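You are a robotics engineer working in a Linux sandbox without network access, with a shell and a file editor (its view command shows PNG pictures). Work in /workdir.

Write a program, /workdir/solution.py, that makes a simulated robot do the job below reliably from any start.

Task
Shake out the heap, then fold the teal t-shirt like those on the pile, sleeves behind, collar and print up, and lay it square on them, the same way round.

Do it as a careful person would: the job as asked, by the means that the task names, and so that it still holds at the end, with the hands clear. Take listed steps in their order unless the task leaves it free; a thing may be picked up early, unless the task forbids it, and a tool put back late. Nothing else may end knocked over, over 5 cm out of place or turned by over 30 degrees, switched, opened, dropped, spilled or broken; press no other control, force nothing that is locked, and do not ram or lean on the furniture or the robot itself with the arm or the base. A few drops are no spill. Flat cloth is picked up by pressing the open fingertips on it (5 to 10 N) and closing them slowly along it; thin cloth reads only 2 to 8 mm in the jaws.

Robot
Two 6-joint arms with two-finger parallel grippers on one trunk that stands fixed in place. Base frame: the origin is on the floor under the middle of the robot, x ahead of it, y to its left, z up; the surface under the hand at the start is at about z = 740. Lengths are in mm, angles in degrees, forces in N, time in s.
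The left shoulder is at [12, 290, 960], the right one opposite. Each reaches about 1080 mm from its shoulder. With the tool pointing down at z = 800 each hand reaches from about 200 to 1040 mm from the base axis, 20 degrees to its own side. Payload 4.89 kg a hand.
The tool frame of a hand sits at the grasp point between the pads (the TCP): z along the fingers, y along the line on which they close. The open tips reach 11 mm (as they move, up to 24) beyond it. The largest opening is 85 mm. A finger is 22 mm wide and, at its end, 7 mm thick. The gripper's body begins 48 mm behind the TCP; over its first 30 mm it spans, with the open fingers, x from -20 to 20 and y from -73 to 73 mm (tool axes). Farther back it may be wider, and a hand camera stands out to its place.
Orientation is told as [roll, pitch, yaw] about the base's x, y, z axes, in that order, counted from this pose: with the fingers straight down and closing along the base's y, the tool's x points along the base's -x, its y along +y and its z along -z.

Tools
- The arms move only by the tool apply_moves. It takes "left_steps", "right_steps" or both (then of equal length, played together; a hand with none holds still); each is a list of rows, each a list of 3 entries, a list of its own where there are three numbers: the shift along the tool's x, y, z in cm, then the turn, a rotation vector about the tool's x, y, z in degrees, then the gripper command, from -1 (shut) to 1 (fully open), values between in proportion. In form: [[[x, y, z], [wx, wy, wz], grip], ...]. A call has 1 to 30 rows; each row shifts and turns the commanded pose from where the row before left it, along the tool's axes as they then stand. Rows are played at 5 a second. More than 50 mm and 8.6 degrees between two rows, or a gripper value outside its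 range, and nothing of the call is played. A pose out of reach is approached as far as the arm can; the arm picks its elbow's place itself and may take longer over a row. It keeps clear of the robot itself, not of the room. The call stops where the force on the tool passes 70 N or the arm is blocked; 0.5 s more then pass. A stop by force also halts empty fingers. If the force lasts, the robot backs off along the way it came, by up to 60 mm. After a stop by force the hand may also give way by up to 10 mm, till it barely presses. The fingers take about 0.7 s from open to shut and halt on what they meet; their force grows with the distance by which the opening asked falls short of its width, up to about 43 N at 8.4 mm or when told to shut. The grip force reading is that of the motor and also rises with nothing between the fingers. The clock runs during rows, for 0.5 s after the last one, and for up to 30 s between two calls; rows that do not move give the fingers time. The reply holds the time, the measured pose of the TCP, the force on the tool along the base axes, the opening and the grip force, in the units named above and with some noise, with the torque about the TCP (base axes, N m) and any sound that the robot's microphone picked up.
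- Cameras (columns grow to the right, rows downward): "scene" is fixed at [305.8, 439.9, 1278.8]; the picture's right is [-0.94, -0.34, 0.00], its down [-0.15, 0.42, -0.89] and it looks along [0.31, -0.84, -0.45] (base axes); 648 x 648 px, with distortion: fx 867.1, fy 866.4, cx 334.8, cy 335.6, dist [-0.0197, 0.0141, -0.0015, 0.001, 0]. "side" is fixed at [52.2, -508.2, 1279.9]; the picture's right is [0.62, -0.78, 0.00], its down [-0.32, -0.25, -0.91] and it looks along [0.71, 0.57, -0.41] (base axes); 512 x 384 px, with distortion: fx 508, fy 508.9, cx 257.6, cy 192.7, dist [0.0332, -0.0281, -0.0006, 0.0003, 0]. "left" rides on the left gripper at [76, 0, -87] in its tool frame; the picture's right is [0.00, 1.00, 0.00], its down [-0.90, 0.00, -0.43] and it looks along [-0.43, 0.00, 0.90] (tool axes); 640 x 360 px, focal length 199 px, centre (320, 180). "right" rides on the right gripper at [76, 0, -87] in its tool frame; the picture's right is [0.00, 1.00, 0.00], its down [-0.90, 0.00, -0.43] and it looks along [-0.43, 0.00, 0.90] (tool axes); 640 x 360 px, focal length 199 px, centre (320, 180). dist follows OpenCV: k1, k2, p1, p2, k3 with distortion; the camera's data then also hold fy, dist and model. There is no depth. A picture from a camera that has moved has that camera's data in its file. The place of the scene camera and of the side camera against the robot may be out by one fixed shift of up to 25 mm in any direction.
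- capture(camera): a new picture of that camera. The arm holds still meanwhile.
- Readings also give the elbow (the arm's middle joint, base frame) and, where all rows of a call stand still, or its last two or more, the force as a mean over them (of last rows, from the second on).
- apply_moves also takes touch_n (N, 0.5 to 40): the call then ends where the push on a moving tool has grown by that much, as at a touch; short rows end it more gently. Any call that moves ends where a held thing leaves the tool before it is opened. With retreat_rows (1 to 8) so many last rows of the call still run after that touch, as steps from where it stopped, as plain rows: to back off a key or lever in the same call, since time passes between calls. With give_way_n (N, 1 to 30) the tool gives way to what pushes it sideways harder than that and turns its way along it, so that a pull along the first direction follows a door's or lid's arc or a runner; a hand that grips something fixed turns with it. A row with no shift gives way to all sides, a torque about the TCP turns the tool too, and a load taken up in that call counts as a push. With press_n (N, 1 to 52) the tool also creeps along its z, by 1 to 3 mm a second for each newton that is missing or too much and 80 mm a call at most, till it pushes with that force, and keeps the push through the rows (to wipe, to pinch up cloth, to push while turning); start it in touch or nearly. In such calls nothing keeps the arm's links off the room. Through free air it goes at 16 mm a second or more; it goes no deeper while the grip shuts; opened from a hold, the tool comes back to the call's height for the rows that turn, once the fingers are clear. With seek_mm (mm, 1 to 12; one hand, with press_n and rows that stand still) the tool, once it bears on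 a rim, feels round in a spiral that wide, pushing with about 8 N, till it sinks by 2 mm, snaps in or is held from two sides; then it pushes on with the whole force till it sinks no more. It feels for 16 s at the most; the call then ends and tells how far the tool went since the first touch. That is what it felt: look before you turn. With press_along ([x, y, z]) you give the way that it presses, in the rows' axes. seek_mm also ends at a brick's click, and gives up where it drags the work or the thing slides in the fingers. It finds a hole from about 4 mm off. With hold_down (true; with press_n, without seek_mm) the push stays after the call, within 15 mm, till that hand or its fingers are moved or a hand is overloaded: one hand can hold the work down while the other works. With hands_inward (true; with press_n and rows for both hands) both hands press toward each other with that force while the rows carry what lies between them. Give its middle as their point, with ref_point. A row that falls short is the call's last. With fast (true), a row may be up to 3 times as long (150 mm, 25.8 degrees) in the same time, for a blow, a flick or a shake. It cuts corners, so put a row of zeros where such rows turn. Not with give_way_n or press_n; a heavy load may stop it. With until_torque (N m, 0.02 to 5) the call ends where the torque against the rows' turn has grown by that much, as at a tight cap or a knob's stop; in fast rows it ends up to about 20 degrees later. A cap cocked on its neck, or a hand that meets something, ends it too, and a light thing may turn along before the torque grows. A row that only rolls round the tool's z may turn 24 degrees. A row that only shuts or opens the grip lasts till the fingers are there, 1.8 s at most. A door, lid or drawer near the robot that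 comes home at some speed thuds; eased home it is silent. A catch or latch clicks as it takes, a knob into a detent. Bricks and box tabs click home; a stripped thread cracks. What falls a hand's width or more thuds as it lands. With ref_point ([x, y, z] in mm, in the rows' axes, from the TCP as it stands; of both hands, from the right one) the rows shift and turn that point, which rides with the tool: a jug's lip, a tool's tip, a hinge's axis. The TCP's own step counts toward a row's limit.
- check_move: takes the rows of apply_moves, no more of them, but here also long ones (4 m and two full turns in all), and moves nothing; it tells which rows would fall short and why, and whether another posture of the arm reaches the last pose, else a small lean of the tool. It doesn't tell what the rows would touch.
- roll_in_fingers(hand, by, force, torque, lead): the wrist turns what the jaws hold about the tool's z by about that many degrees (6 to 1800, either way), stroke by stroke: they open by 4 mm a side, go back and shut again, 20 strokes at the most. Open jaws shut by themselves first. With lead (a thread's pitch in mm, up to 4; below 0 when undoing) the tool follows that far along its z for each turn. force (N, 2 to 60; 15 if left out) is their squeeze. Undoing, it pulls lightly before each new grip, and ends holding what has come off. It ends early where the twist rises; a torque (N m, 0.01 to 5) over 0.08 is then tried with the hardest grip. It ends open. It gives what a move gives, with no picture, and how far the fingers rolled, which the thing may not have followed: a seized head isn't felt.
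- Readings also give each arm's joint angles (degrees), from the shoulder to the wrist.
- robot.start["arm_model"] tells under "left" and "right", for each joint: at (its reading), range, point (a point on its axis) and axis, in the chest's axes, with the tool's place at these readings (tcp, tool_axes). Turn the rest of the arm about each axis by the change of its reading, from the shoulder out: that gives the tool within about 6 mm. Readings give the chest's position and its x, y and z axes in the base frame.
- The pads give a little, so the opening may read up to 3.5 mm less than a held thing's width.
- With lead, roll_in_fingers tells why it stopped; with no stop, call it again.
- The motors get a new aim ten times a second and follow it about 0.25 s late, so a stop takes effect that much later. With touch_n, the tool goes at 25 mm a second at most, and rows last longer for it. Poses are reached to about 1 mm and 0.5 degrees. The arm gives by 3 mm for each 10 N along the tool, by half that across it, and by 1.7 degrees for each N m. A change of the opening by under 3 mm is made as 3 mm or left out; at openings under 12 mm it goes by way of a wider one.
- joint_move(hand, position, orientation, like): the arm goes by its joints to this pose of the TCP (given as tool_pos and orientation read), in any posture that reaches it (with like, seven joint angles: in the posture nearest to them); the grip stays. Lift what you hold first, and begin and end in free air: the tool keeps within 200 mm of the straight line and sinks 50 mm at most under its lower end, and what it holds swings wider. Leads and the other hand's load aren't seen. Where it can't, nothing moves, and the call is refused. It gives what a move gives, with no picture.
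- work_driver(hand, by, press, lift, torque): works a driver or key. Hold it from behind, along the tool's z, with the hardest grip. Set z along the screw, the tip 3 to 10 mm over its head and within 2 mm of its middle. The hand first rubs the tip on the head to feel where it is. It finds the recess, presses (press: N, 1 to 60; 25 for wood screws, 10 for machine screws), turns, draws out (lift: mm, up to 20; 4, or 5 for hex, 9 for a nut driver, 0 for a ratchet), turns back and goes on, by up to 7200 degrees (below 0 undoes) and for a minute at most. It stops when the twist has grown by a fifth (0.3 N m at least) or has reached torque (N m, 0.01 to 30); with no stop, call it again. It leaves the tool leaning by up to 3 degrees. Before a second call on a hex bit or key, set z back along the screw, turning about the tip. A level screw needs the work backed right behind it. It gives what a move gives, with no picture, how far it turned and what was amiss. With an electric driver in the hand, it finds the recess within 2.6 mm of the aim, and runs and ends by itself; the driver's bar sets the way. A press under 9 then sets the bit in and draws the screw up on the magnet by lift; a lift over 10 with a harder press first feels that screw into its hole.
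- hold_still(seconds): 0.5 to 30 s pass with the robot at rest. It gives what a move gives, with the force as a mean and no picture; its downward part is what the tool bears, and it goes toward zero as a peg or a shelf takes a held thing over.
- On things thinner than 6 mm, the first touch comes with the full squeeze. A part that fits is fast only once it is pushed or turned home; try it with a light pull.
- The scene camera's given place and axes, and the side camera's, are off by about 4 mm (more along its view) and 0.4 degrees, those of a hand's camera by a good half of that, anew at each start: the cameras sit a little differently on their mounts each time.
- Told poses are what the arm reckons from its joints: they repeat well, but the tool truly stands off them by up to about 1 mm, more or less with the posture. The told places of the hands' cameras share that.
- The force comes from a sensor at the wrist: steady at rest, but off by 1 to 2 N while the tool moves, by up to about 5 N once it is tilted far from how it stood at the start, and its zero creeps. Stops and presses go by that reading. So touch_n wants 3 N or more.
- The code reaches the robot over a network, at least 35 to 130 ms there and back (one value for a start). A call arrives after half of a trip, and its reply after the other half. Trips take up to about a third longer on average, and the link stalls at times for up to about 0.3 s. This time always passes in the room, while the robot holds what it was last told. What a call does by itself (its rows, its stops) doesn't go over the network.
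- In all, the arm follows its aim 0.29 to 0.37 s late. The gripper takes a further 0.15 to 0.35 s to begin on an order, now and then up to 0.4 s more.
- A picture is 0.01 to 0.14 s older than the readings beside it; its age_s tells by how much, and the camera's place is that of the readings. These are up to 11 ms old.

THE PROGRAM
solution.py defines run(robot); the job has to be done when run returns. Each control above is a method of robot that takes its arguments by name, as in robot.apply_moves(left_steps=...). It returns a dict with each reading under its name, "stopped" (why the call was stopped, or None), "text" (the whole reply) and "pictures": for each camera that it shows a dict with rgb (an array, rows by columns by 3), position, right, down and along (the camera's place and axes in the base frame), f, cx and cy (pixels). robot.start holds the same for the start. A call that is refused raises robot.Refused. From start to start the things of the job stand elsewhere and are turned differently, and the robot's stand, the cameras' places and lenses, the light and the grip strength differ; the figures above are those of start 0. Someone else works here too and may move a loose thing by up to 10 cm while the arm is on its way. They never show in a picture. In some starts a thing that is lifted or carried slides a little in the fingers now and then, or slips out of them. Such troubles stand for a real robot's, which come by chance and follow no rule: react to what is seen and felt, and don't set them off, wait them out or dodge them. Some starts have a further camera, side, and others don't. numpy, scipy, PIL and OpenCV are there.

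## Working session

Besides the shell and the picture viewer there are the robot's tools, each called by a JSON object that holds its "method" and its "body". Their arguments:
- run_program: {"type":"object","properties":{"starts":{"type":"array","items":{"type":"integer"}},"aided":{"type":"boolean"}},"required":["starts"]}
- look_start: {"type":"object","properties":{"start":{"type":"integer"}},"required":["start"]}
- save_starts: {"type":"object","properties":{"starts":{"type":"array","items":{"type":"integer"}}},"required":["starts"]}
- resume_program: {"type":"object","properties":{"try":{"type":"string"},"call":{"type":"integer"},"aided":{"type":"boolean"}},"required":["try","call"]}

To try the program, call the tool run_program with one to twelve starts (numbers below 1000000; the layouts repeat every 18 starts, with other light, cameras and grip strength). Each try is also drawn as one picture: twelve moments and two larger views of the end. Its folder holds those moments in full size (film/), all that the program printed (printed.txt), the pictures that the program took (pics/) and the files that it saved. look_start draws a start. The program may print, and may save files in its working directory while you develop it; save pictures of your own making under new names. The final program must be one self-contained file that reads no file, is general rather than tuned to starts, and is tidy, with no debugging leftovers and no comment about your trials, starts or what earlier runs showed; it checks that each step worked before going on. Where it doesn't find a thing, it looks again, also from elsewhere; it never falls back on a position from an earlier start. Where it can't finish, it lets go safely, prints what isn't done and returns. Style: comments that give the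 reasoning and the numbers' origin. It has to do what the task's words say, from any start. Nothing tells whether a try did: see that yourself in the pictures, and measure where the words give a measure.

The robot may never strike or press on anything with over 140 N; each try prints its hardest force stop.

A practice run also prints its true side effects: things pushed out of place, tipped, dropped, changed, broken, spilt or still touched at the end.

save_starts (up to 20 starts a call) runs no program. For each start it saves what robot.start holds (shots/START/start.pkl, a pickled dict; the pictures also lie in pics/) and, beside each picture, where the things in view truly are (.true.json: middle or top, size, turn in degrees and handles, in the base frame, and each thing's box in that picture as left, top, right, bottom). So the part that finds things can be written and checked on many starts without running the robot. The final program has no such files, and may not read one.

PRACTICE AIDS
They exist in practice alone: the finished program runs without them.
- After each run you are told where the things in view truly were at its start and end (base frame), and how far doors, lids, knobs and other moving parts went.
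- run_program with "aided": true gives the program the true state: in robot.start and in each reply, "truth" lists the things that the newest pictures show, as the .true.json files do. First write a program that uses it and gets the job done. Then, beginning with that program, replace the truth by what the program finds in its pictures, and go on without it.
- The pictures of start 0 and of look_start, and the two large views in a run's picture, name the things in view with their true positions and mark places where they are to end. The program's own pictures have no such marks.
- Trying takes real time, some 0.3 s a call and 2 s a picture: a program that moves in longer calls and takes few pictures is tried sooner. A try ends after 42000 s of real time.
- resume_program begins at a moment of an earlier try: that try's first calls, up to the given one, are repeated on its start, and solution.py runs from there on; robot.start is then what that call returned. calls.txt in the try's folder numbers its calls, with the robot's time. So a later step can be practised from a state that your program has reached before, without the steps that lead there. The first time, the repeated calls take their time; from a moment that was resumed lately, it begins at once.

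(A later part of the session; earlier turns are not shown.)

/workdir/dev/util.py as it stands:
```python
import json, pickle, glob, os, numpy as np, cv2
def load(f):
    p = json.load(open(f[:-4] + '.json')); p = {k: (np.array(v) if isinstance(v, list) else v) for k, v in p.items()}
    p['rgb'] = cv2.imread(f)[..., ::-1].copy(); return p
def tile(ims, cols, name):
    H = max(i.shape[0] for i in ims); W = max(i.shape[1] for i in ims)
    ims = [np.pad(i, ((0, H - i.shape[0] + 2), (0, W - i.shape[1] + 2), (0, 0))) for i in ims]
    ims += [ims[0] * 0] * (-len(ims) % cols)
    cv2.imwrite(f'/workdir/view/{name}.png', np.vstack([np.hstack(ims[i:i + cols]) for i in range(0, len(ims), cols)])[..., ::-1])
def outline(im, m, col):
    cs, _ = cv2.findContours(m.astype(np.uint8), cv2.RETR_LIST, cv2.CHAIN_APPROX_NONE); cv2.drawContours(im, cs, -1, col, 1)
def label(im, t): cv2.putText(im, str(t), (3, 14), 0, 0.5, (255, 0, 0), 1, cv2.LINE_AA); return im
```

```bash
cd /workdir; cat dev/arms.py dev/log.py
```

```text
HANDS = ('left', 'right')
SIDE = {'left': 1.0, 'right': -1.0}
DOWN = np.diag([-1.0, 1.0, -1.0])
TIP = 24.0
SHUT, OPEN = 0.0, 85.0
KEEP = np.nan
UPRIGHT = (0.0, 0.0)

class Trouble(Exception):
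    pass

def pose(xy=(KEEP, KEEP), z=KEEP, yaw=KEEP, tilt=(KEEP, KEEP), opening=KEEP):
    return np.array([*xy, z, yaw, *tilt, opening], float)

def turned(*degrees):
    return cv2.Rodrigues(np.radians(np.array(degrees, float)))[0]

def tool_axes(yaw, tilt):
    return turned(tilt[1], -tilt[0], 0) @ turned(0, 0, yaw) @ DOWN

def tip_shortfall(opening):
    return max(0.0, 56.0 - np.sqrt(57.15 ** 2 - (opening / 2 - 4.9) ** 2))

class Arms:
    def __init__(self, robot):
        self.robot = robot
        self.state = dict(robot.start)
        self.base = {h: np.array([60.0, 420 * SIDE[h], 960]) for h in HANDS}
        self.aim = {}
        for h in HANDS:
            fingers = self.axes(h)[:, 2]
            tilt = np.degrees(np.arccos(np.clip(-fingers[2], -1, 1))) * unit(heading(fingers))
            yaw = heading((tool_axes(0, tilt) @ DOWN).T @ self.axes(h)[:, 1]) - 90
            opening = self.state[h + '_opening']
            self.aim[h] = pose(self.tip(h)[:2], self.tip(h)[2], wrap(yaw), tilt, opening if opening > 15 else SHUT)

    def axes(self, hand):
        return Rotation.from_euler('xyz', self.state[hand + '_orientation'], degrees=True).as_matrix() @ DOWN

    def tip(self, hand):
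        return np.array(self.state[hand + '_tool_pos']) + TIP * self.axes(hand)[:, 2]

    def stretch(self, hand, tip, axes):
        wrist = tip - (TIP + 242) * axes[:, 2] - self.base[hand]
        plane = heading(wrist) + SIDE[hand] * np.degrees(np.arcsin(min(1.0, 134 / np.hypot(*wrist[:2]))))
        link = np.cross(axes[:, 2], [*unit(plane + 90), 0])
        end = wrist - 100 * link / np.linalg.norm(link)
        return np.hypot(end[:2] @ unit(plane), end[2])

    def reaching(self, hand, p):
        """TCP, axes and opening for a pose; the hand leans outward as far as its reach needs."""
        outward = unit(heading(p[:3] - self.base[hand]) + 5 * SIDE[hand])
        least = np.inf
        for lean in range(80):
            trial = tool_axes(p[3], p[4:6] + lean * outward)
            stretch = self.stretch(hand, p[:3], trial)
            if stretch > least - 0.3:
                break
            axes, least = trial, stretch
            if stretch < 803:
                break
        return p[:3] - TIP * axes[:, 2], axes, p[6]

    @staticmethod
    def rows(path):
        return [[(a[1].T @ (b[0] - a[0]) / 10).tolist(), Rotation.from_matrix(a[1].T @ b[1]).as_rotvec(degrees=True).tolist(),
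                 float(np.clip(b[2] / 42.5 - 1, -1, 1))] for a, b in zip(path, path[1:])]

    def move(self, *legs, step=45.0, **options):
        hands = [h for h in HANDS if any(h in leg for leg in legs)]
        now = {h: np.r_[self.tip(h), self.aim[h][3:]] for h in hands}
        path = {h: [(np.array(self.state[h + '_tool_pos']), self.axes(h), now[h][6])] for h in hands}
        for leg in legs:
            goal = {h: np.where(np.isnan(leg.get(h, pose())), now[h], leg.get(h, pose())) for h in hands}
            longest = leg.get('step', step)
            n = max(leg.get('rows', 1), *(int(np.ceil(np.linalg.norm((goal[h] - now[h])[:3]) / longest)) for h in hands))
            while True:
                part = {h: [self.reaching(h, p) for p in np.linspace(now[h], goal[h], n + 1)] for h in hands}
                turn = max(np.linalg.norm(row[1]) for h in hands for row in self.rows(part[h]))
                if turn <= (7.5 if options else 20) or n > 40:
                    break
                n += 1
            for h in hands:
                path[h] += part[h][1:]
            now = goal
        self.aim.update(now)
        rows = {h: self.rows(path[h]) for h in hands}
        for i in range(0, len(rows[hands[0]]), 30):
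            call = {h + '_steps': rows[h][i:i + 30] for h in hands}
            shift, turn = np.max([np.linalg.norm(row[:2], axis=1) for part in call.values() for row in part], axis=0)
            if shift > 4.99 or turn > 8.55:
                call['fast'] = True
            self.state.update(self.robot.apply_moves(**call, **options))
            LOG(self, options)
            if self.state['stopped'] and 'touch_n' not in options:
                raise Trouble(self.state['stopped'])

    def picture(self, hand):
        reply = self.robot.capture(camera=hand)
        LOGP(self, hand, reply)
        return reply['pictures'][hand]

    def holds(self, hand):
        return self.aim[hand][6] == SHUT and self.state[hand + '_opening'] > 1.2

    def stance(self, hand, xy, closing, lean=0.0, turn=0.0):
        """Yaw and tilt for a pinch. The hand leans only about its closing line, so that both tips bear."""
        options = []
        for swing in (0, 15, -15, 30, -30, 45, -45, 60, -60, 75, -75, 90):
            yaw = wrap(closing + swing + turn - 90 + 45 * SIDE[hand], 180) - 45 * SIDE[hand] - turn
            away = unit(yaw) * np.sign(unit(yaw) @ (xy - self.base[hand][:2]))
            for more in range(0, 36 - int(max(lean, 0)), 3):
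                short = max(0, self.stretch(hand, np.r_[xy, TABLE_Z], tool_axes(yaw, (lean + more) * away)) - 800)
                options.append((abs(swing) + 1.5 * more + 20 * short, yaw, (lean + more) * away))
        return min(options, key=lambda option: option[0])[1:]

    def pinch(self, spots, opening=45.0, floor=TABLE_Z, thick=4.0, over=70.0, force=7.0):
        """spots: hand -> (xy, closing heading[, lean])"""
        stances = {h: self.stance(h, *spot) for h, spot in spots.items()}
        low = {h: floor + thick - tip_shortfall(opening) + 9 * np.sin(np.radians(np.hypot(*stances[h][1]))) for h in spots}
        self.move({h: pose(spots[h][0], floor + over, *stances[h], opening) for h in spots},
                  {'step': 40, **{h: pose(z=low[h] + 10) for h in spots}}, {h: pose(z=low[h]) for h in spots}, step=100)
        self.move({'rows': 2, **{h: pose() for h in spots}}, {h: pose(opening=SHUT) for h in spots}, press_n=force)

T0 = time.time(); TRUTH = {}
def LOG(a, options):
    s = a.state
    print(f"  [{time.time()-T0:5.0f}] t={s['t']} {options or ''} {s['stopped'] or ''}", *[f"| {h[0]} {np.round(a.tip(h)).astype(int).tolist()} {np.round(s[h+'_orientation']).astype(int).tolist()} F{s[h+'_wrist_force']} o{s[h+'_opening']}" for h in HANDS], file=LOGF, flush=True)
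    extra = [l for l in s['text'].split('\n') if not l.startswith(('t:', 'left', 'right', 'chest', 'stopped'))]
    if extra: print('     TEXT', extra, file=LOGF, flush=True)
PILE = {}
def LOGP(a, hand, reply):
    for t in reply.get('truth') or []:
        if t['name'].startswith('folded') and t['centre'][2] > 760: PILE.update(t)
    for t in reply.get('truth') or []:
        if t['name'] == 'teal t-shirt':
            TRUTH.update(t); print(f"  pic {hand} t={a.state['t']}", [np.round(t[k]).astype(int).tolist() for k in ('own_corners', 'neck')], t['lies_open'], t['top_z'], file=LOGF, flush=True)
LOGF = open('log.txt', 'w')
def say(*a): print(*a, file=LOGF, flush=True)
NSHOT = [0]
def show(view, name, marks=(), polys=()):
    im = view.rgb.clip(0, 255).astype(np.uint8)
    for p in marks: cv2.circle(im, tuple(np.round(to_cell(p[:2])).astype(int).tolist()), 3, (255, 0, 0), 1)
    for p in polys: cv2.polylines(im, [np.round(to_cell(p)).astype(np.int32)], True, (255, 0, 255), 1)
    NSHOT[0] += 1
    cv2.imwrite(f'v{NSHOT[0]:02d}_{name}.png', im[..., ::-1])
def guarded(f):
    def g(robot):
        import traceback
        try: f(robot)
        except Exception as e:
            traceback.print_exc(file=LOGF); LOGF.flush(); print('EXC', repr(e)[:150])
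    return g
HEAPS = {0: [637, -92], 1: [505, 48], 2: [544, -22], 3: [527, -72], 4: [745, -224], 5: [670, 117], 6: [664, 0], 7: [509, 85], 8: [428, 117], 9: [534, 88], 10: [585, 129], 11: [569, -56], 12: [601, -35], 13: [658, 4], 14: [616, 13], 15: [529, -60], 16: [605, 70], 17: [731, 17]}
def layout(robot):
    T = [t for t in robot.start.get('truth', []) if t['name'] == 'teal t-shirt']
    return min(HEAPS, key=lambda n: np.hypot(*(np.array(HEAPS[n]) - T[0]['centre'][:2]))) if T else 0
FAKE = False
```

```bash
cd /workdir; cat dev/e5.py
```

```text
PILE_Z = 779.0
def table_edges(view):
    top = cv2.morphologyEx((view.grey | grow(view.cloth, 20)).astype(np.uint8), cv2.MORPH_OPEN, disc(10)) > 0
    seed = to_cell(GRID[view.cloth].mean(0)).astype(int)
    near = np.median([GRID_X[seed[1] + np.argmin(top[seed[1]:, c]), c] for c in range(seed[0] - 200, seed[0], 4)])
    rows = range(int(to_cell([near + 200, 0])[1]), int(to_cell([near + 30, 0])[1]), 2)
    return near, np.median([GRID_Y[r, seed[0] - np.argmin(top[r, seed[0]::-1])] for r in rows])

def filled(polygon):
    return cv2.fillPoly(np.zeros(GRID_X.shape, np.uint8), [np.round(to_cell(polygon)).astype(np.int32)], 1) > 0

def parts(f): return ' '.join(f'{n}:{f.share(n,1):.1f}/{f.share(n,-1):.1f}' for n in dict.fromkeys(f.pattern.names))

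class Job:
    def __init__(self, robot):
        self.arms = Arms(robot)

    def over(self, xy, z):
        return pose(np.asarray(xy) - [25, 0], z, 0, (-5, 0), OPEN)

    def parked(self, hand):
        return pose((400, 540 * SIDE[hand]) if hand == 'left' else (450, -400), 1120, 0, UPRIGHT, OPEN)

    def find_pile(self, view):
        piece = max(view.pieces(), key=lambda m: (m & view.yellow).sum())
        gear = GRID[piece & view.yellow].mean(0)
        fit = self.pile = Fit(piece, FOLDED, heading(GRID[piece].mean(0) - gear))
        say('pile', np.round(fit.origin), round(self.pile.angle, 1), round(fit.share(), 2), 'gear', np.round(self.pile.uv(gear)), 'truth', PILE.get('centre'), PILE.get('yaw'))

    def shirt(self, view):
        view.cloth &= ~grow(filled(self.pile.xy(FOLDED.corners)), 35)
        return view.pieces()[0]

    def look(self, xy, name, z=1150, apart=150, about=0):
        a = self.arms
        a.move({h: self.over(np.asarray(xy) + [0, apart * SIDE[h]], z) for h in HANDS}, step=110)
        view = View([a.picture(h) for h in HANDS])
        mask = self.shirt(view); fit = Fit(mask, TEE, about)
        say(name, np.round(fit.origin), round(fit.angle), f'{fit.share():.2f} spill {fit.spill:.2f}', parts(fit), 'yellow', (mask & view.yellow).sum())
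        show(view, name, TRUTH.get('own_corners', []) + [TRUTH['neck']] if TRUTH else [], [fit.xy(TEE.corners)] if name in ('diag', 'flat', 'sleeves') else [])
        return view, mask, fit

    def let_go(self, hands=HANDS, away=(0, 0)):
        a = self.arms
        a.move({h: pose(opening=30) for h in hands}, {'step': 35, **{h: pose(a.tip(h)[:2] + away, a.tip(h)[2] + 60) for h in hands}})

    def shake(self, hands, stroke):
        p = {h: self.arms.tip(h) for h in hands}
        self.arms.move(*[{h: pose(p[h][:2] + f * np.array(stroke[:2]), p[h][2] + f * stroke[2]) for h in hands} for f in (1, 0, 1, 0)], {'rows': 2}, step=140)

    def pair(self):
        """Poses for both hands that keep the cloth between them as taut and untwisted as it was taken."""
        a = self.arms
        line = a.tip('left')[:2] - a.tip('right')[:2]
        yaws = {h: a.aim[h][3] + 90 - heading(line) for h in HANDS}
        def at(xy, z, angle=0.0, tilt=0.0, more=0.0, aside=0.0):
            half = (np.linalg.norm(line) + more) / 2 * unit(angle + 90)
            return {h: pose(np.asarray(xy) + SIDE[h] * half, z, yaws[h] + angle, tilt * unit(angle) + (h == 'left') * aside * unit(angle - 90)) for h in HANDS}
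        return at

    def survey(self):
        a = self.arms
        a.move({'left': pose((560, 220), 1200, 0, (5, 0), OPEN), 'right': pose((560, -220), 1200, 0, (-15, 0), OPEN)}, step=100)
        pics = [a.picture(h) for h in HANDS]
        view = View(pics); self.near, left = table_edges(view)
        self.find_pile(View(pics, PILE_Z)); heap = GRID[self.shirt(view)].mean(0)
        a.move({'right': self.over(self.pile.origin, 1080), 'left': self.parked('left')}, step=100)
        v = View([a.picture('right')], PILE_Z); self.find_pile(v); show(v, 'pile', polys=[self.pile.xy(FOLDED.corners)])
        self.cy = max(self.pile.xy(FOLDED.corners)[:, 1].max() + 315, 0)
        say('table', self.near, left, 'cy', self.cy)
        return heap

    def open_out(self, heap):
        a, near, cy = self.arms, self.near, self.cy
        a.move({'right': self.over(heap, 1030)}, step=100)
        view = View([a.picture('right')]); spot, outward = loose_end(self.shirt(view)); show(view, 'heap', [spot])
        a.pinch({'right': (spot, outward + 90)}, opening=55, thick=6, over=150)
        start = np.array([max(near + 20, 350), min(cy + 120, 200)]); way = -25
        a.move({'right': pose(z=950)}, {'right': pose(start + [60, -20], 1290, 60, UPRIGHT)}, step=80)
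        self.shake(['right'], (0, 0, -100))
        a.move({'right': pose(start, 1280)}, {'rows': 2}, {'right': pose(start + 530 * unit(way), 770)}, step=60)
        a.move({'left': self.over(start + 130 * unit(way), 1130)}, step=110)
        view = View([a.picture('left')]); cloth = GRID[self.shirt(view)]
        held = a.tip('right')[:2]; r = np.linalg.norm(cloth - held, axis=1)
        end = cloth[r > r.max() - 30].mean(0); say('strip length', r.max()); show(view, 'strip', [end])
        a.pinch({'left': (end, heading(end - held) + 90)}, opening=55, thick=6)
        at = self.pair()
        a.move({h: pose(z=a.tip(h)[2] + 100) for h in HANDS}, at((near + 380, cy), 1110, more=5), step=80)
        self.shake(HANDS, (100, 0, 0))
        a.move(at((near + 430, cy), 1085, more=5), {'rows': 2}, at((near + 130, cy), 785, more=5), at((near + 70, cy), 755, more=5), step=60)
        self.let_go()

    def by_hem(self, fit, kind, across):
        a, near, cy = self.arms, self.near, self.cy
        a.pinch({h: (fit.xy((160 * SIDE[h], 463)), fit.angle + (0 if across else 90)) for h in HANDS})
        at = self.pair(); hem = max(near + 485, 850)
        if kind == 'drag':
            x = a.tip('left')[0]
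            a.move(at((x + 20, cy), 775), at((hem + 20, cy), 775), at((hem + 45, cy), 749), step=45); hem += 45
        else:
            start = max(near - 50, 340) if kind != 'short' else max(hem - 480, 340)
            a.move(at(((a.tip('left')[0] + start) / 2 + 60, cy), 1000), at((start + 30, cy), 1290), step=80)
            if kind != 'plain': self.shake(HANDS, (100, 0, 0))
            a.move(at((start, cy), 1235), {'rows': 4}, step=60)
            a.picture('left'); a.picture('scene')
            a.move(at((hem - 40, cy), 775), at((hem, cy), 749), step=100 if kind == 'fast' else 60)
        self.let_go()
        return np.array([hem - 225, cy])

    def fold(self, spots, ends, rise, land, tilts=None, opening=40.0):
        a = self.arms
        a.pinch(spots, opening=opening)
        if not all(a.holds(h) for h in HANDS): say('EMPTY'); self.let_go(); a.pinch(spots, opening=opening + 15)
        starts = {h: a.aim[h].copy() for h in HANDS}; legs = []
        for phi in np.linspace(0, np.pi, 8)[1:]:
            f = (1 - np.cos(phi)) / 2; leg = {}
            for h in HANDS:
                d = ends[h] - spots[h][0]
                tilt = starts[h][4:6] if not tilts else starts[h][4:6] + phi / np.pi * (tilts[h] - starts[h][4:6])
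                leg[h] = pose(spots[h][0] + f * d, TABLE_Z + 4 + f * (land - 4) + rise * np.linalg.norm(d) / 2 * np.sin(phi), tilt=tilt)
            legs.append(leg)
        a.move(*legs, step=70)
        self.let_go()

    def fold_side(self, shirt, s, across, turn, F=103):
        own, other = HANDS[::s]
        H, S = np.array([s * 163, 465.]), np.array([s * 229, 161.])
        mirror = lambda p, slack: shirt.xy((2 * s * F - p[0] + s * slack, p[1]))
        self.arms.move({own: pose(shirt.xy(H), 950), other: pose(shirt.xy(S) - [0, s * 120], 950)}, step=110)
        self.fold({own: (shirt.xy(H), shirt.angle + (90 if across else 0)), other: (shirt.xy(S), shirt.angle, 20)},
                  {own: mirror(H, 8), other: mirror(S, 8)}, 0.75, 16,
                  {own: np.array([0, s * turn * .5]), other: np.array([0, s * (20 + turn / 3)])} if turn else None)

@guarded
def run(robot):
    n = layout(robot); order = [0, 1, 2, 3, 4, 5, 6, 9, 10, 12, 13, 17]; k = order.index(n) if n in order else 0
    kind = {1: 'drag', 2: 'drag', 10: 'drag', 3: 'long', 9: 'plain', 0: 'fast', 4: 'long', 5: 'plain', 6: 'long', 12: 'short', 13: 'fast', 17: 'short'}.get(n, 'long')
    say('layout', n, kind, 'across', k % 2)
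    j = Job(robot); a = j.arms
    j.open_out(j.survey())
    view, mask, fit = j.look((j.near + 230, j.cy), 'diag')
    if fit.share('hem') < 0.6: return print('no hem')
    mid = j.by_hem(fit, kind, k % 2)
    view, mask, fit = j.look(mid, 'flat')
    if fit.share('hem') < 0.6 or fit.share() < 0.5: return print('no flat fit')
    bad = {h: s for h, s in zip(HANDS, (1, -1)) if fit.share('sleeve', s) < 0.5}
    if bad:
        oc = sorted(np.array(TRUTH['own_corners'])[2:], key=lambda p: -p[1]); oc = dict(zip(HANDS, oc)); spots = {}
        for h, s in bad.items():
            if abs(fit.uv(oc[h][:2])[0]) < 175 and fit.uv(oc[h][:2])[1] > 40: return print('sleeve inside', oc[h])
            d = heading(fit.xy((s * 170, 130)) - oc[h][:2]); spots[h] = (oc[h][:2] + 12 * unit(d), d + 90)
        a.pinch(spots)
        a.move({h: pose(z=775) for h in bad}, {h: pose(fit.xy((s * 240, 128)), 770) for h, s in bad.items()}, {h: pose(fit.xy((s * 260, 128)), 749) for h, s in bad.items()}, step=35)
        j.let_go(list(bad))
        view, mask, fit = j.look(mid, 'sleeves')
        if fit.share() < 0.6 or min(fit.share('sleeve', s) for s in (1, -1)) < 0.3: return print('sleeves not out')
    across, turn = k % 2, (0, 40)[k // 2 % 2]; say('sides across', across, 'turn', turn)
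    j.fold_side(fit, 1, across, turn); j.look(mid, 'side1')
    j.fold_side(fit, -1, across, turn); j.look(mid, 'side2')
    across, turn = k // 2 % 2, (0, 30, 30)[k % 3]; say('half across', across, 'turn', turn)
    j.fold({h: (fit.xy((84 * SIDE[h], 464)), fit.angle + (0 if across else 90)) for h in HANDS}, {h: fit.xy((84 * SIDE[h], 32)) for h in HANDS}, 0.7, 24,
           {h: turn * unit(fit.angle) for h in HANDS})
    view, mask, _ = j.look(fit.xy((0, 120)), 'half', 1050, 130)
    uv = fit.uv(GRID[mask]); far = np.percentile(uv[abs(uv[:, 0]) < 90][:, 1], 99.5); um = np.median(uv[uv[:, 1] > far - 60][:, 0])
    if FAKE: far, um = 245, 0
    if not 200 < far < 290: return print('no half')
    say('half extent', np.percentile(uv, [.3, 99.7], axis=0).round().tolist(), far, um)
    across, turn = k % 2, (0, 35, 35)[k // 4]; say('carry across', across, 'turn', turn)
    a.pinch({h: (fit.xy((um + 82 * SIDE[h], far - 18)), fit.angle + 90 * (1 - across), -30 if k >= 4 and not across else 0) for h in HANDS}, thick=12, opening=50)
    at = j.pair(); p = j.pile; hang = far - 18
    a.move(at(fit.xy((um, far - 60)), 850, fit.angle), at(fit.xy((um, far - 130)), PILE_Z + hang + 50, fit.angle), step=60)
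    a.move(at(p.xy((0, 130)), PILE_Z + hang + 25, p.angle, aside=10), {'rows': 4}, step=55)
    turn = min(turn, max(0, (p.xy((82, -104))[0] - 330) / 4.5)); say('end turn', turn)
    a.picture('right'); a.picture('scene')
    a.move(at(p.xy((0, -70)), PILE_Z + 50, p.angle, turn, aside=22), at(p.xy((0, -104)), PILE_Z + 18, p.angle, turn, aside=22), step=50)
    j.let_go()
    a.move({h: pose(a.tip(h)[:2] + [60, 150 * (h == 'left')], 950) for h in HANDS}, {'right': j.over(p.origin, 1080), 'left': j.parked('left')}, step=100)
    show(View([a.picture('right')], PILE_Z + 15), 'end', TRUTH['own_corners'] + [TRUTH['neck']], [p.xy(FOLDED.corners)])
    print('done')
```

```bash
cd /workdir; cat dev/fv.py dev/mv.py dev/fake.py dev/dry.py; ls runs/008_start2 runs/008_start2/pics runs/008_start2/film; cat runs/008_start2/log.txt | cut -c1-260 | tail -70
```

```text
import sys,re; sys.path.insert(0,'/workdir/dev')
from util import *
# usage: fv.py out cols scale u v0 v1 files...  plan views redrawn in the frame of the last 'flat'/'sleeves' fit, ticks every 50 mm
exec(open('/workdir/dev/see.py').read()); exec(open('/workdir/dev/shape.py').read())
out,cols,sc,U,v0,v1=sys.argv[1],int(sys.argv[2]),*map(float,sys.argv[3:7]); ims=[]
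for f in sys.argv[7:]:
    log=open(os.path.dirname(f)+'/log.txt').read()
    m=re.findall(r'^(?:flat|sleeves|frame) \[\s*(\S+)\s+(\S+)\s*\] (\S+)',log,re.M)[-1]; F=Frame([float(m[0]),float(m[1])],float(m[2]))
    V,Uu=np.meshgrid(np.arange(v1,v0,-1/sc),np.arange(U,-U,-1/sc),indexing='ij'); c=to_cell(F.xy(np.dstack([Uu,V]))).astype('f4')
    im=cv2.remap(cv2.imread(f)[...,::-1].copy(),c[...,0],c[...,1],cv2.INTER_CUBIC); o=im.copy()
    for u in (-105,0,105): cv2.line(o,(int((U-u)*sc),0),(int((U-u)*sc),2000),(255,255,0),1)
    for v in (0,240,481): cv2.line(o,(0,int((v1-v)*sc)),(2000,int((v1-v)*sc)),(255,255,0),1)
    ims.append(label(cv2.addWeighted(im,.6,o,.4,0),re.sub(r'runs/|_start|\.png',' ',f)))
tile(ims,cols,out)
import sys; sys.path.insert(0,'/workdir/dev')
from util import *
# usage: mv.py out cols size scale pattern...   crops plan views round the shirt
out,cols,size,scale=sys.argv[1],int(sys.argv[2]),int(sys.argv[3]),float(sys.argv[4]); ims=[]
import re
for f in sys.argv[5:]:
    im=cv2.imread(f)[...,::-1].astype(int); m=(im[...,1]-im[...,0]>35)&(im[...,1]>im[...,2])
    n,lab,st,ce=cv2.connectedComponentsWithStats(m.astype(np.uint8)); k=[i for i in range(1,n) if st[i,4]>2500] or [0]
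    k=min(k,key=lambda i:ce[i][0]); cx,cy=st[k,0]+st[k,2]//2,st[k,1]+st[k,3]//2
    im=np.pad(im.astype(np.uint8),((size,size),(size,size),(0,0)))[cy+size//2:cy+size//2+size,cx+size//2:cx+size//2+size]
    im=cv2.resize(im,None,fx=scale,fy=scale,interpolation=cv2.INTER_CUBIC)
    ims.append(label(im,re.sub(r'runs/|_start|\.png','  ',f)))
tile(ims,cols,out)
"""Kinematic stand-in: checks row limits and code paths, no cloth."""
import pickle, numpy as np, json, sys, os
from scipy.spatial.transform import Rotation as Rot
sys.path.insert(0,'/workdir/dev'); import kin, cv2
DOWN = np.diag([-1.0, 1.0, -1.0])
class Fake:
    class Refused(Exception): pass
    def __init__(s, n):
        s.start = pickle.load(open(f'/workdir/shots/{n}/start.pkl', 'rb'))
        s.start['truth'] = json.load(open(f'/workdir/shots/{n}/pics/000_right.true.json'))['things']
        s.s = dict(s.start); s.n = 0
    def apply_moves(s, left_steps=None, right_steps=None, fast=False, **kw):
        if fast: assert 'press_n' not in kw
        if left_steps and right_steps: assert len(left_steps) == len(right_steps)
        P = {h: [(np.array(s.s[h + '_tool_pos']), Rot.from_euler('xyz', s.s[h + '_orientation'], degrees=True).as_matrix() @ DOWN)] for h in ('left', 'right')}
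        for h, rows in (('left', left_steps), ('right', right_steps)):
            if not rows: continue
            assert 1 <= len(rows) <= 30
            p = np.array(s.s[h + '_tool_pos']); R = Rot.from_euler('xyz', s.s[h + '_orientation'], degrees=True).as_matrix() @ DOWN
            for a, w, g in rows:
                k = 3 if fast else 1
                assert np.linalg.norm(a) <= 5 * k and np.linalg.norm(w) <= 8.6 * k and -1 <= g <= 1, (a, w, g)
                p = p + R @ np.array(a) * 10; R = R @ Rot.from_rotvec(w, degrees=True).as_matrix(); P[h].append((p, R))
            s.s[h + '_tool_pos'] = p.tolist(); s.s[h + '_orientation'] = Rot.from_matrix(R @ DOWN).as_euler('xyz', degrees=True).tolist()
            s.s[h + '_opening'] = round(max(4.0, (g + 1) * 42.5), 1); n = len(rows)
        cl = min(kin.clearance(P['left'][min(i, len(P['left']) - 1)], P['right'][min(i, len(P['right']) - 1)]) for i in range(n + 1))
        st = max(kin.stretch(h, *q)[0] for h in P for q in P[h]); low = min((q[0] - 87 * q[1][:, 2] + 76 * q[1][:, 0])[2] for h in P for q in P[h])
        if cl[0] < 50 or st > 812 or low < 790: s.g['say']('   !!! clearance', cl, 'stretch', round(st), 'cam z', round(low))
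        s.s['t'] = round(s.s['t'] + 0.2 * n + 0.6, 1); s.s['pictures'] = {}
        return dict(s.s)
    def capture(s, camera):
        pic = dict(s.start['pictures'][camera])
        if camera in ('left', 'right'):
            p = np.array(s.s[camera + '_tool_pos']); R = Rot.from_euler('xyz', s.s[camera + '_orientation'], degrees=True).as_matrix() @ DOWN
            pic.update(position=p + R @ [76, 0, -87], right=R @ [0, 1, 0], down=R @ [-.9, 0, -.436], along=R @ [-.436, 0, .9])
            im = np.full((360, 640, 3), (150, 100, 50), np.uint8)
            for poly, z, col in s.g['fake_scene'](s):
                poly = np.array(poly, float); poly = np.vstack([np.linspace(a, b, 30) for a, b in zip(poly, np.roll(poly, -1, 0))])
                u, v = s.g['project'](pic, np.c_[poly, np.full(len(poly), z)]); cv2.fillPoly(im, [np.clip(np.c_[u, v], -3000, 3000).round().astype(np.int32)], col)
            pic['rgb'] = im
        return dict(truth=s.start['truth'], pictures={camera: pic})
    def hold_still(s, seconds): s.s['t'] += seconds; return dict(s.s)
if __name__ == '__main__':
    os.makedirs('/tmp/fake', exist_ok=True); os.chdir('/tmp/fake')
    g = {}; exec(open('/workdir/solution.py').read(), g); n = int(sys.argv[1]); f = Fake(n); f.g = g; g['FAKE'] = True
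    import glob
    things = sum((json.load(open(x))['things'] for x in sorted(glob.glob(f'/workdir/shots/{n}/pics/*.true.json'))), []); f.start['truth'] = things
    pile = g['Frame'](*[(t['centre'][:2], t['yaw'] + 90) for t in things if t['name'].startswith('folded') and t['centre'][2] > 760][0]); heap = np.array(g['HEAPS'][n])
    near = {4: 490, 5: 400, 13: 383, 12: 390, 17: 440, 0: 340, 6: 340, 10: 300}.get(n, 245); teal = (70, 170, 140)
    def scene(s):
        cy = max(pile.xy(g['FOLDED'].corners)[:, 1].max() + 315, 0); t = g['NSHOT'][0]
        if t < 2: shirt = heap + [(100, 0), (0, 70), (10, 130), (-50, 130), (-40, 70), (-100, 0), (0, -70)]
        elif t == 2: tip = np.array(s.s['right_tool_pos'][:2]); shirt = g['Frame'](tip, 155).xy([(0, 0), (80, 380), (0, 480), (-80, 380)])
        elif t == 3: shirt = g['Frame']((near - 90, cy + 35), -9).xy(np.array([p for p in g['TEE'].corners if p[1] > 100]))
        else: shirt = g['Frame']((max(near + 485, 850) - 463, cy), 0).xy(g['TEE'].corners)
        return [([(near, 600), (near + 800, 600), (near + 800, -750), (near, -750)], 740, (170, 170, 170)), (pile.xy(g['FOLDED'].corners), 781, teal),
                (pile.xy([(40, 0), (40, -80), (-40, -80), (-40, 0)]), 781, (220, 210, 60)), (shirt, 743, teal)]
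    g['fake_scene'] = scene; g['run'](f)
    print(open('log.txt').read())

FAKE = True
NEAR = {4: 490, 5: 400, 13: 383, 12: 390, 17: 440, 0: 340, 6: 340, 10: 300}
_reach, _move, _pic, _run, _init = Arms.reaching, Arms.move, Arms.picture, run, Job.__init__
def reaching(self, hand, p):
    p = p.copy(); tcp, axes, o = _reach(self, hand, p); return tcp + [0, 0, max(0, 865 - p[2])], axes, o
def move(self, *legs, **kw):
    kw.pop('press_n', None); kw.pop('touch_n', None)
    try: _move(self, *legs, **kw)
    except Trouble as e: print('BLOCK', self.state['t'], str(e)[:70], [np.round(self.aim[h][:6]).astype(int).tolist() for h in HANDS])
    for h in HANDS:
        e = np.linalg.norm(self.tip(h)[:2] - self.aim[h][:2])
        if e > 6: say('SHORT', h, round(e))
def init(self, robot): _init(self, robot); JOB.append(self)
JOB = []
def picture(self, hand):
    if NSHOT[0] < 1: return _pic(self, hand)
    if hand not in HANDS: return
    j = JOB[0]; R = self.axes(hand); p = np.array(self.state[hand + '_tool_pos']); t = NSHOT[0]; near, cy = j.near, j.cy
    if t < 2: return _pic(self, hand)
    pic = dict(position=p + R @ [76, 0, -87], right=R @ [0, 1, 0], down=R @ [-.9, 0, -.436], along=R @ [-.436, 0, .9], f=199., cx=320., cy=180.)
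    if t == 2: shirt = Frame(self.tip('right')[:2], 155).xy([(0, 0), (80, 380), (0, 480), (-80, 380)])
    elif t == 3: shirt = Frame((near - 90, cy + 35), -9).xy(np.array([p for p in TEE.corners if p[1] > 100]))
    else: shirt = Frame((max(near + 485, 850) - 463, cy), 0).xy(TEE.corners)
    im = np.full((360, 640, 3), 170, np.uint8)
    u, v = project(pic, np.c_[shirt, np.full(len(shirt), 743)]); cv2.fillPoly(im, [np.c_[u, v].round().astype(np.int32)], (70, 170, 140))
    return dict(pic, rgb=im)
Arms.reaching, Arms.move, Arms.picture, Arms.holds, Job.__init__ = reaching, move, picture, lambda s, h: True, init
runs/008_start2:
calls.txt
film
film.png
log.txt
pics
printed.txt
solution.py
v01_pile.png
v02_heap.png
v03_strip.png
v04_diag.png
v05_flat.png
v06_sleeves.png
v07_side1.png
v08_side2.png
v09_half.png
v10_end.png

runs/008_start2/film:
00_0s.png
01_14s.png
02_25s.png
03_39s.png
04_51s.png
05_63s.png
06_78s.png
07_90s.png
08_107s.png
09_123s.png
10_130s.png
11_138s.png

runs/008_start2/pics:
000_left.json
000_left.png
000_right.json
000_right.png
000_scene.json
000_scene.png
000_side.json
000_side.png
002_left.json
002_left.png
003_right.json
003_right.png
005_right.json
005_right.png
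008_right.json
008_right.png
018_left.json
018_left.png
028_left.json
028_left.png
029_right.json
029_right.png
038_left.json
038_left.png
039_right.json
039_right.png
046_left.json
046_left.png
047_right.json
047_right.png
057_left.json
057_left.png
058_right.json
058_right.png
071_left.json
071_left.png
072_right.json
072_right.png
079_left.json
079_left.png
080_right.json
080_right.png
087_right.json
087_right.png
088_scene.json
088_scene.png
093_right.json
093_right.png
  [  650] t=31.3 {'press_n': 7.0}  | l [416, 17, 743] [0, 0, -17] F[0.1, -0.4, 7.1] o4.5 | r [832, -106, 772] [0, 0, 60] F[-0.4, 0.1, -0.5] o6.0
  [  730] t=33.5   | l [619, 219, 1109] [0, 0, -90] F[-0.2, -0.8, -0.1] o4.5 | r [619, -217, 1111] [0, 0, -14] F[0.1, 1.1, -0.5] o6.0
  [  801] t=35.6   | l [619, 218, 1109] [0, 0, -91] F[-0.5, -0.3, -0.3] o4.5 | r [620, -218, 1111] [0, 0, -14] F[0.0, 0.5, -0.2] o6.0
  [  915] t=39.0   | l [310, 219, 755] [0, 0, -90] F[0.3, -0.1, 0.2] o4.5 | r [309, -220, 756] [0, 0, -13] F[0.1, 0.5, -0.2] o6.0
  [  955] t=40.3   | l [311, 219, 815] [0, 0, -90] F[0.0, -0.1, 0.0] o30.3 | r [309, -220, 815] [0, 0, -13] F[0.1, 0.4, -0.4] o30.0
  [  974] t=42.1   | l [445, 152, 1149] [0, 5, 0] F[0.2, -0.2, 0.1] o84.9 | r [444, -149, 1150] [0, 5, 0] F[0.0, 0.3, 0.2] o85.2
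  pic left t=42.1 [[[358, 247, 742], [543, -42, 742], [313, -235, 758], [314, 239, 747]], [401, -18, 742]] 0.41 789.0
  pic right t=42.1 [[[358, 247, 742], [543, -42, 742], [313, -235, 758], [314, 239, 747]], [401, -18, 742]] 0.41 789.0
diag [  47. -154.] 33 0.32 spill 0.00 collar:0.0/0.0 shoulder:0.0/0.0 sleeve:0.0/0.0 side:0.1/0.9 hem:0.8/1.0 yellow 0
  [  992] t=44.8   | l [352, 230, 743] [0, 0, 33] F[-0.2, -0.1, 0.3] o44.7 | r [523, -39, 742] [0, 0, 33] F[-0.2, -0.1, 0.3] o45.6
  [ 1166] t=50.9 {'press_n': 7.0}  | l [353, 229, 742] [0, 0, 33] F[1.4, -1.6, 7.2] o3.3 | r [523, -37, 742] [0, 0, 33] F[-2.5, 3.3, 6.6] o4.5
  [ 1272] t=55.3   | l [892, 155, 747] [0, 0, 0] F[0.0, -2.6, 0.6] o3.3 | r [894, -161, 750] [0, 0, 0] F[-0.7, 3.3, 0.3] o4.5
  [ 1289] t=56.7   | l [893, 157, 806] [0, 0, 0] F[-0.3, 0.0, 0.2] o30.3 | r [894, -161, 810] [0, 0, 0] F[0.4, 0.4, -0.2] o30.3
  [ 1291] t=58.2   | l [646, 150, 1149] [0, 5, 0] F[0.7, 0.0, -0.7] o84.9 | r [646, -151, 1148] [0, 5, 0] F[0.2, 0.1, -1.0] o85.2
  pic left t=58.2 [[[910, 164, 742], [908, -167, 742], [558, -255, 743], [546, 248, 743]], [449, -16, 742]] 0.93 760.0
  pic right t=58.2 [[[910, 164, 742], [908, -167, 742], [558, -255, 743], [546, 248, 743]], [449, -16, 742]] 0.93 760.0
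flat [433. -10.] 1 0.61 spill 0.00 collar:0.4/0.9 shoulder:0.8/1.0 sleeve:0.4/0.6 side:0.0/0.8 hem:0.8/0.9 yellow 0
  [ 1298] t=61.0   | l [546, 235, 744] [0, 0, -80] F[-0.2, -0.2, 0.5] o45.3 | r [645, -151, 1149] [0, 5, 0] F[0.0, 0.4, 0.5] o85.2
  [ 1329] t=63.1 {'press_n': 7.0}  | l [546, 235, 742] [0, 0, -81] F[2.0, -0.3, 6.8] o2.7 | r [645, -151, 1149] [0, 5, 0] F[0.0, 0.5, 0.5] o85.2
  [ 1350] t=64.4   | l [555, 252, 746] [0, 0, -81] F[0.0, -0.6, 0.3] o2.7 | r [645, -151, 1149] [0, 5, 0] F[0.1, 0.6, 0.1] o85.2
  [ 1365] t=65.7   | l [554, 252, 806] [0, 0, -81] F[0.0, 0.0, 0.0] o29.7 | r [645, -151, 1149] [0, 5, 0] F[-0.2, 0.2, 0.4] o85.2
  [ 1366] t=67.4   | l [645, 150, 1149] [0, 5, 0] F[0.0, -0.5, -0.1] o84.9 | r [645, -150, 1150] [0, 5, 0] F[-0.6, 0.1, 0.0] o85.2
  pic left t=67.4 [[[912, 163, 742], [908, -167, 742], [557, -255, 743], [551, 261, 748]], [452, -6, 742]] 0.93 761.0
  pic right t=67.4 [[[912, 163, 742], [908, -167, 742], [557, -255, 743], [551, 261, 748]], [452, -6, 742]] 0.93 761.0
sleeves [436. -19.] 0 0.65 spill 0.00 collar:0.9/0.8 shoulder:1.0/0.7 sleeve:0.9/0.3 side:0.9/0.1 hem:0.9/0.7 yellow 0
sides across 0 turn 40
  [ 1370] t=69.3   | l [901, 148, 950] [-2, -2, 0] F[-0.1, 0.5, 0.1] o84.9 | r [595, 92, 950] [0, 5, 0] F[0.7, 0.2, 0.3] o85.2
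  [ 1379] t=71.6   | l [901, 145, 743] [0, 0, -90] F[-0.1, -0.2, 0.6] o39.9 | r [596, 211, 747] [0, -20, 90] F[-0.2, -0.2, 0.4] o39.6
  [ 1477] t=77.8 {'press_n': 7.0}  | l [901, 145, 743] [0, 0, -90] F[-2.3, 0.5, 6.4] o2.7 | r [596, 213, 746] [0, -20, 90] F[0.7, 0.0, 6.9] o3.9
  [ 1515] t=80.1   | l [900, 35, 751] [12, 15, -88] F[-1.7, 0.0, 0.8] o2.7 | r [597, -33, 752] [0, -33, 90] F[0.9, 1.0, 2.3] o3.6
  [ 1537] t=81.5   | l [900, 35, 811] [14, 15, -88] F[-0.9, 0.4, -0.1] o29.7 | r [597, -33, 812] [0, -33, 91] F[0.4, -0.1, 0.8] o29.7
  [ 1545] t=83.3   | l [644, 151, 1149] [0, 5, 0] F[-0.2, -0.5, 0.4] o85.2 | r [645, -150, 1150] [0, 5, 0] F[-0.7, 0.1, 0.2] o85.2
  pic left t=83.3 [[[905, 63, 761], [909, -167, 742], [560, -251, 745], [621, 7, 776]], [458, 2, 742]] 0.64 787.0
  pic right t=83.3 [[[905, 63, 761], [909, -167, 742], [560, -251, 745], [621, 7, 776]], [458, 2, 742]] 0.64 787.0
side1 [438.   6.] 0 0.45 spill 0.00 collar:0.8/0.6 shoulder:0.0/0.9 sleeve:0.0/0.7 side:0.0/0.9 hem:0.3/0.8 yellow 0
  [ 1548] t=85.4   | l [598, -127, 948] [0, 5, 0] F[0.3, -0.5, 0.0] o85.2 | r [902, -180, 947] [1, 0, 0] F[0.6, 0.9, 0.0] o85.2
  [ 1554] t=87.7   | l [599, -247, 748] [0, -20, -90] F[-0.6, -0.4, 1.0] o39.6 | r [902, -179, 744] [0, 0, 90] F[-0.4, 0.5, 0.3] o39.9
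  [ 1579] t=90.2 {'press_n': 7.0}  | l [600, -249, 747] [0, -20, -90] F[-1.7, 1.1, 6.3] o2.4 | r [902, -179, 740] [0, 0, 91] F[-0.9, 0.0, 5.9] o0.0
EMPTY
  [ 1603] t=92.0   | l [599, -249, 803] [0, -20, -90] F[-0.4, -0.3, 0.4] o30.3 | r [902, -179, 796] [0, 0, 90] F[0.1, -0.4, -0.2] o30.0
  [ 1609] t=93.5   | l [598, -247, 744] [0, -20, -89] F[-0.6, -0.4, 0.9] o55.2 | r [902, -179, 741] [0, 0, 90] F[0.1, 0.1, 0.7] o54.9
  [ 1688] t=99.6 {'press_n': 7.0}  | l [598, -248, 746] [0, -20, -90] F[-1.6, -1.1, 7.9] o4.5 | r [901, -179, 740] [0, 0, 91] F[-1.5, -0.2, 8.3] o0.0
  [ 1724] t=101.9   | l [597, -3, 757] [0, -33, -90] F[-1.2, -2.1, 8.0] o4.5 | r [901, -67, 752] [-9, 17, 89] F[0.1, 0.4, 0.5] o0.0
  [ 1760] t=104.1   | l [597, -3, 815] [-1, -33, -89] F[-0.6, -0.4, 1.1] o30.3 | r [902, -67, 813] [-10, 17, 89] F[0.2, 0.7, 0.6] o30.0
  [ 1769] t=106.7   | l [646, 151, 1148] [0, 5, 0] F[0.2, -0.2, 0.4] o85.2 | r [646, -150, 1149] [0, 5, 0] F[-0.2, 0.3, 0.2] o85.2
  pic left t=106.7 [[[905, 63, 761], [915, -131, 760], [609, 6, 794], [623, 9, 749]], [458, -6, 742]] 0.47 794.0
  pic right t=106.7 [[[905, 63, 761], [915, -131, 760], [609, 6, 794], [623, 9, 749]], [458, -6, 742]] 0.47 794.0
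side2 [448. 109.] -9 0.26 spill 0.00 collar:0.0/0.0 shoulder:0.0/0.8 sleeve:0.0/0.0 side:0.0/1.0 hem:0.1/0.6 yellow 0
half across 1 turn 30
  [ 1792] t=110.3   | l [897, 67, 744] [0, -3, -90] F[0.1, -0.2, 0.9] o39.9 | r [900, -102, 743] [0, 0, 90] F[0.4, 0.5, -0.1] o40.5
  [ 1815] t=112.2 {'press_n': 7.0}  | l [898, 67, 744] [1, -3, -90] F[0.3, 0.2, 6.4] o3.9 | r [899, -102, 742] [0, 0, 91] F[-1.4, 0.5, 7.8] o3.6
  [ 1870] t=115.7   | l [466, 65, 762] [30, 1, -90] F[-1.5, 0.7, 0.3] o3.6 | r [468, -104, 760] [-30, 0, 91] F[0.5, 0.9, 0.5] o3.6
  [ 1884] t=117.0   | l [466, 65, 822] [30, 0, -90] F[-2.2, 0.8, -0.2] o29.7 | r [468, -104, 820] [-30, 0, 90] F[0.4, 0.6, 0.2] o30.3
  [ 1889] t=118.8   | l [531, 112, 1050] [0, 5, 0] F[0.5, -0.4, -0.3] o85.2 | r [532, -148, 1050] [0, 5, 0] F[0.1, 0.3, -0.4] o85.2
  pic left t=118.8 [[[430, 63, 753], [439, -146, 742], [562, 7, 752], [629, 8, 749]], [466, -4, 742]] 0.28 786.0
  pic right t=118.8 [[[430, 63, 753], [439, -146, 742], [562, 7, 752], [629, 8, 749]], [466, -4, 742]] 0.28 786.0
half [ 198. -114.] -1 0.21 spill 0.00 collar:0.0/0.0 shoulder:0.0/0.0 sleeve:0.0/0.0 side:0.9/0.0 hem:0.9/0.0 yellow 0
half extent [[-127.0, -4.0], [79.0, 244.0]] 243.71595512723064 -12.194902209231236
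carry across 0 turn 0
  [ 1897] t=121.2   | l [661, 52, 750] [0, 0, 0] F[0.1, -0.2, 1.3] o50.4 | r [662, -112, 750] [0, 0, 0] F[0.1, 0.3, 0.9] o50.1
  [ 1927] t=123.3 {'press_n': 7.0}  | l [661, 51, 749] [0, 0, 0] F[-0.8, -1.7, 6.7] o5.1 | r [662, -112, 745] [0, 0, 1] F[0.3, 0.7, 0.6] o0.0
  [ 1960] t=126.0   | l [549, 50, 1053] [0, 0, 0] F[-0.1, 0.0, -0.8] o4.8 | r [552, -111, 1054] [0, 0, 1] F[-0.2, 0.4, 0.2] o0.0
  [ 2002] t=130.0   | l [586, -339, 1029] [-16, -3, 13] F[-1.2, 0.1, 0.0] o4.5 | r [620, -497, 1030] [0, 0, 13] F[0.3, 0.6, 0.0] o0.0
end turn 0
  pic right t=130.0 [[[542, -295, 840], [552, -322, 774], [622, -287, 748], [589, -348, 845]], [533, -325, 836]] 0.11 1050.0
  pic scene t=130.0 [[[542, -296, 839], [552, -322, 774], [622, -287, 748], [589, -348, 845]], [533, -325, 836]] 0.11 1050.0
  [ 2034] t=132.3   | l [358, -391, 799] [-22, 0, 13] F[2.0, 0.7, 4.9] o4.5 | r [392, -549, 798] [0, 0, 13] F[0.5, 0.1, 0.3] o0.0
  [ 2069] t=134.6   | l [358, -391, 857] [-22, 1, 13] F[-1.0, -0.1, 0.5] o30.3 | r [392, -549, 857] [0, 0, 13] F[0.3, 0.6, -0.1] o30.0
  [ 2074] t=137.5   | l [404, 540, 1118] [0, 0, 0] F[0.0, 0.1, 0.1] o84.9 | r [453, -446, 1079] [0, 5, 0] F[-0.3, 0.4, 0.3] o84.9
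  pic right t=137.5 [[[453, -294, 742], [545, -326, 783], [570, -283, 746], [499, -339, 810]], [491, -354, 786]] 0.23 841.0
```

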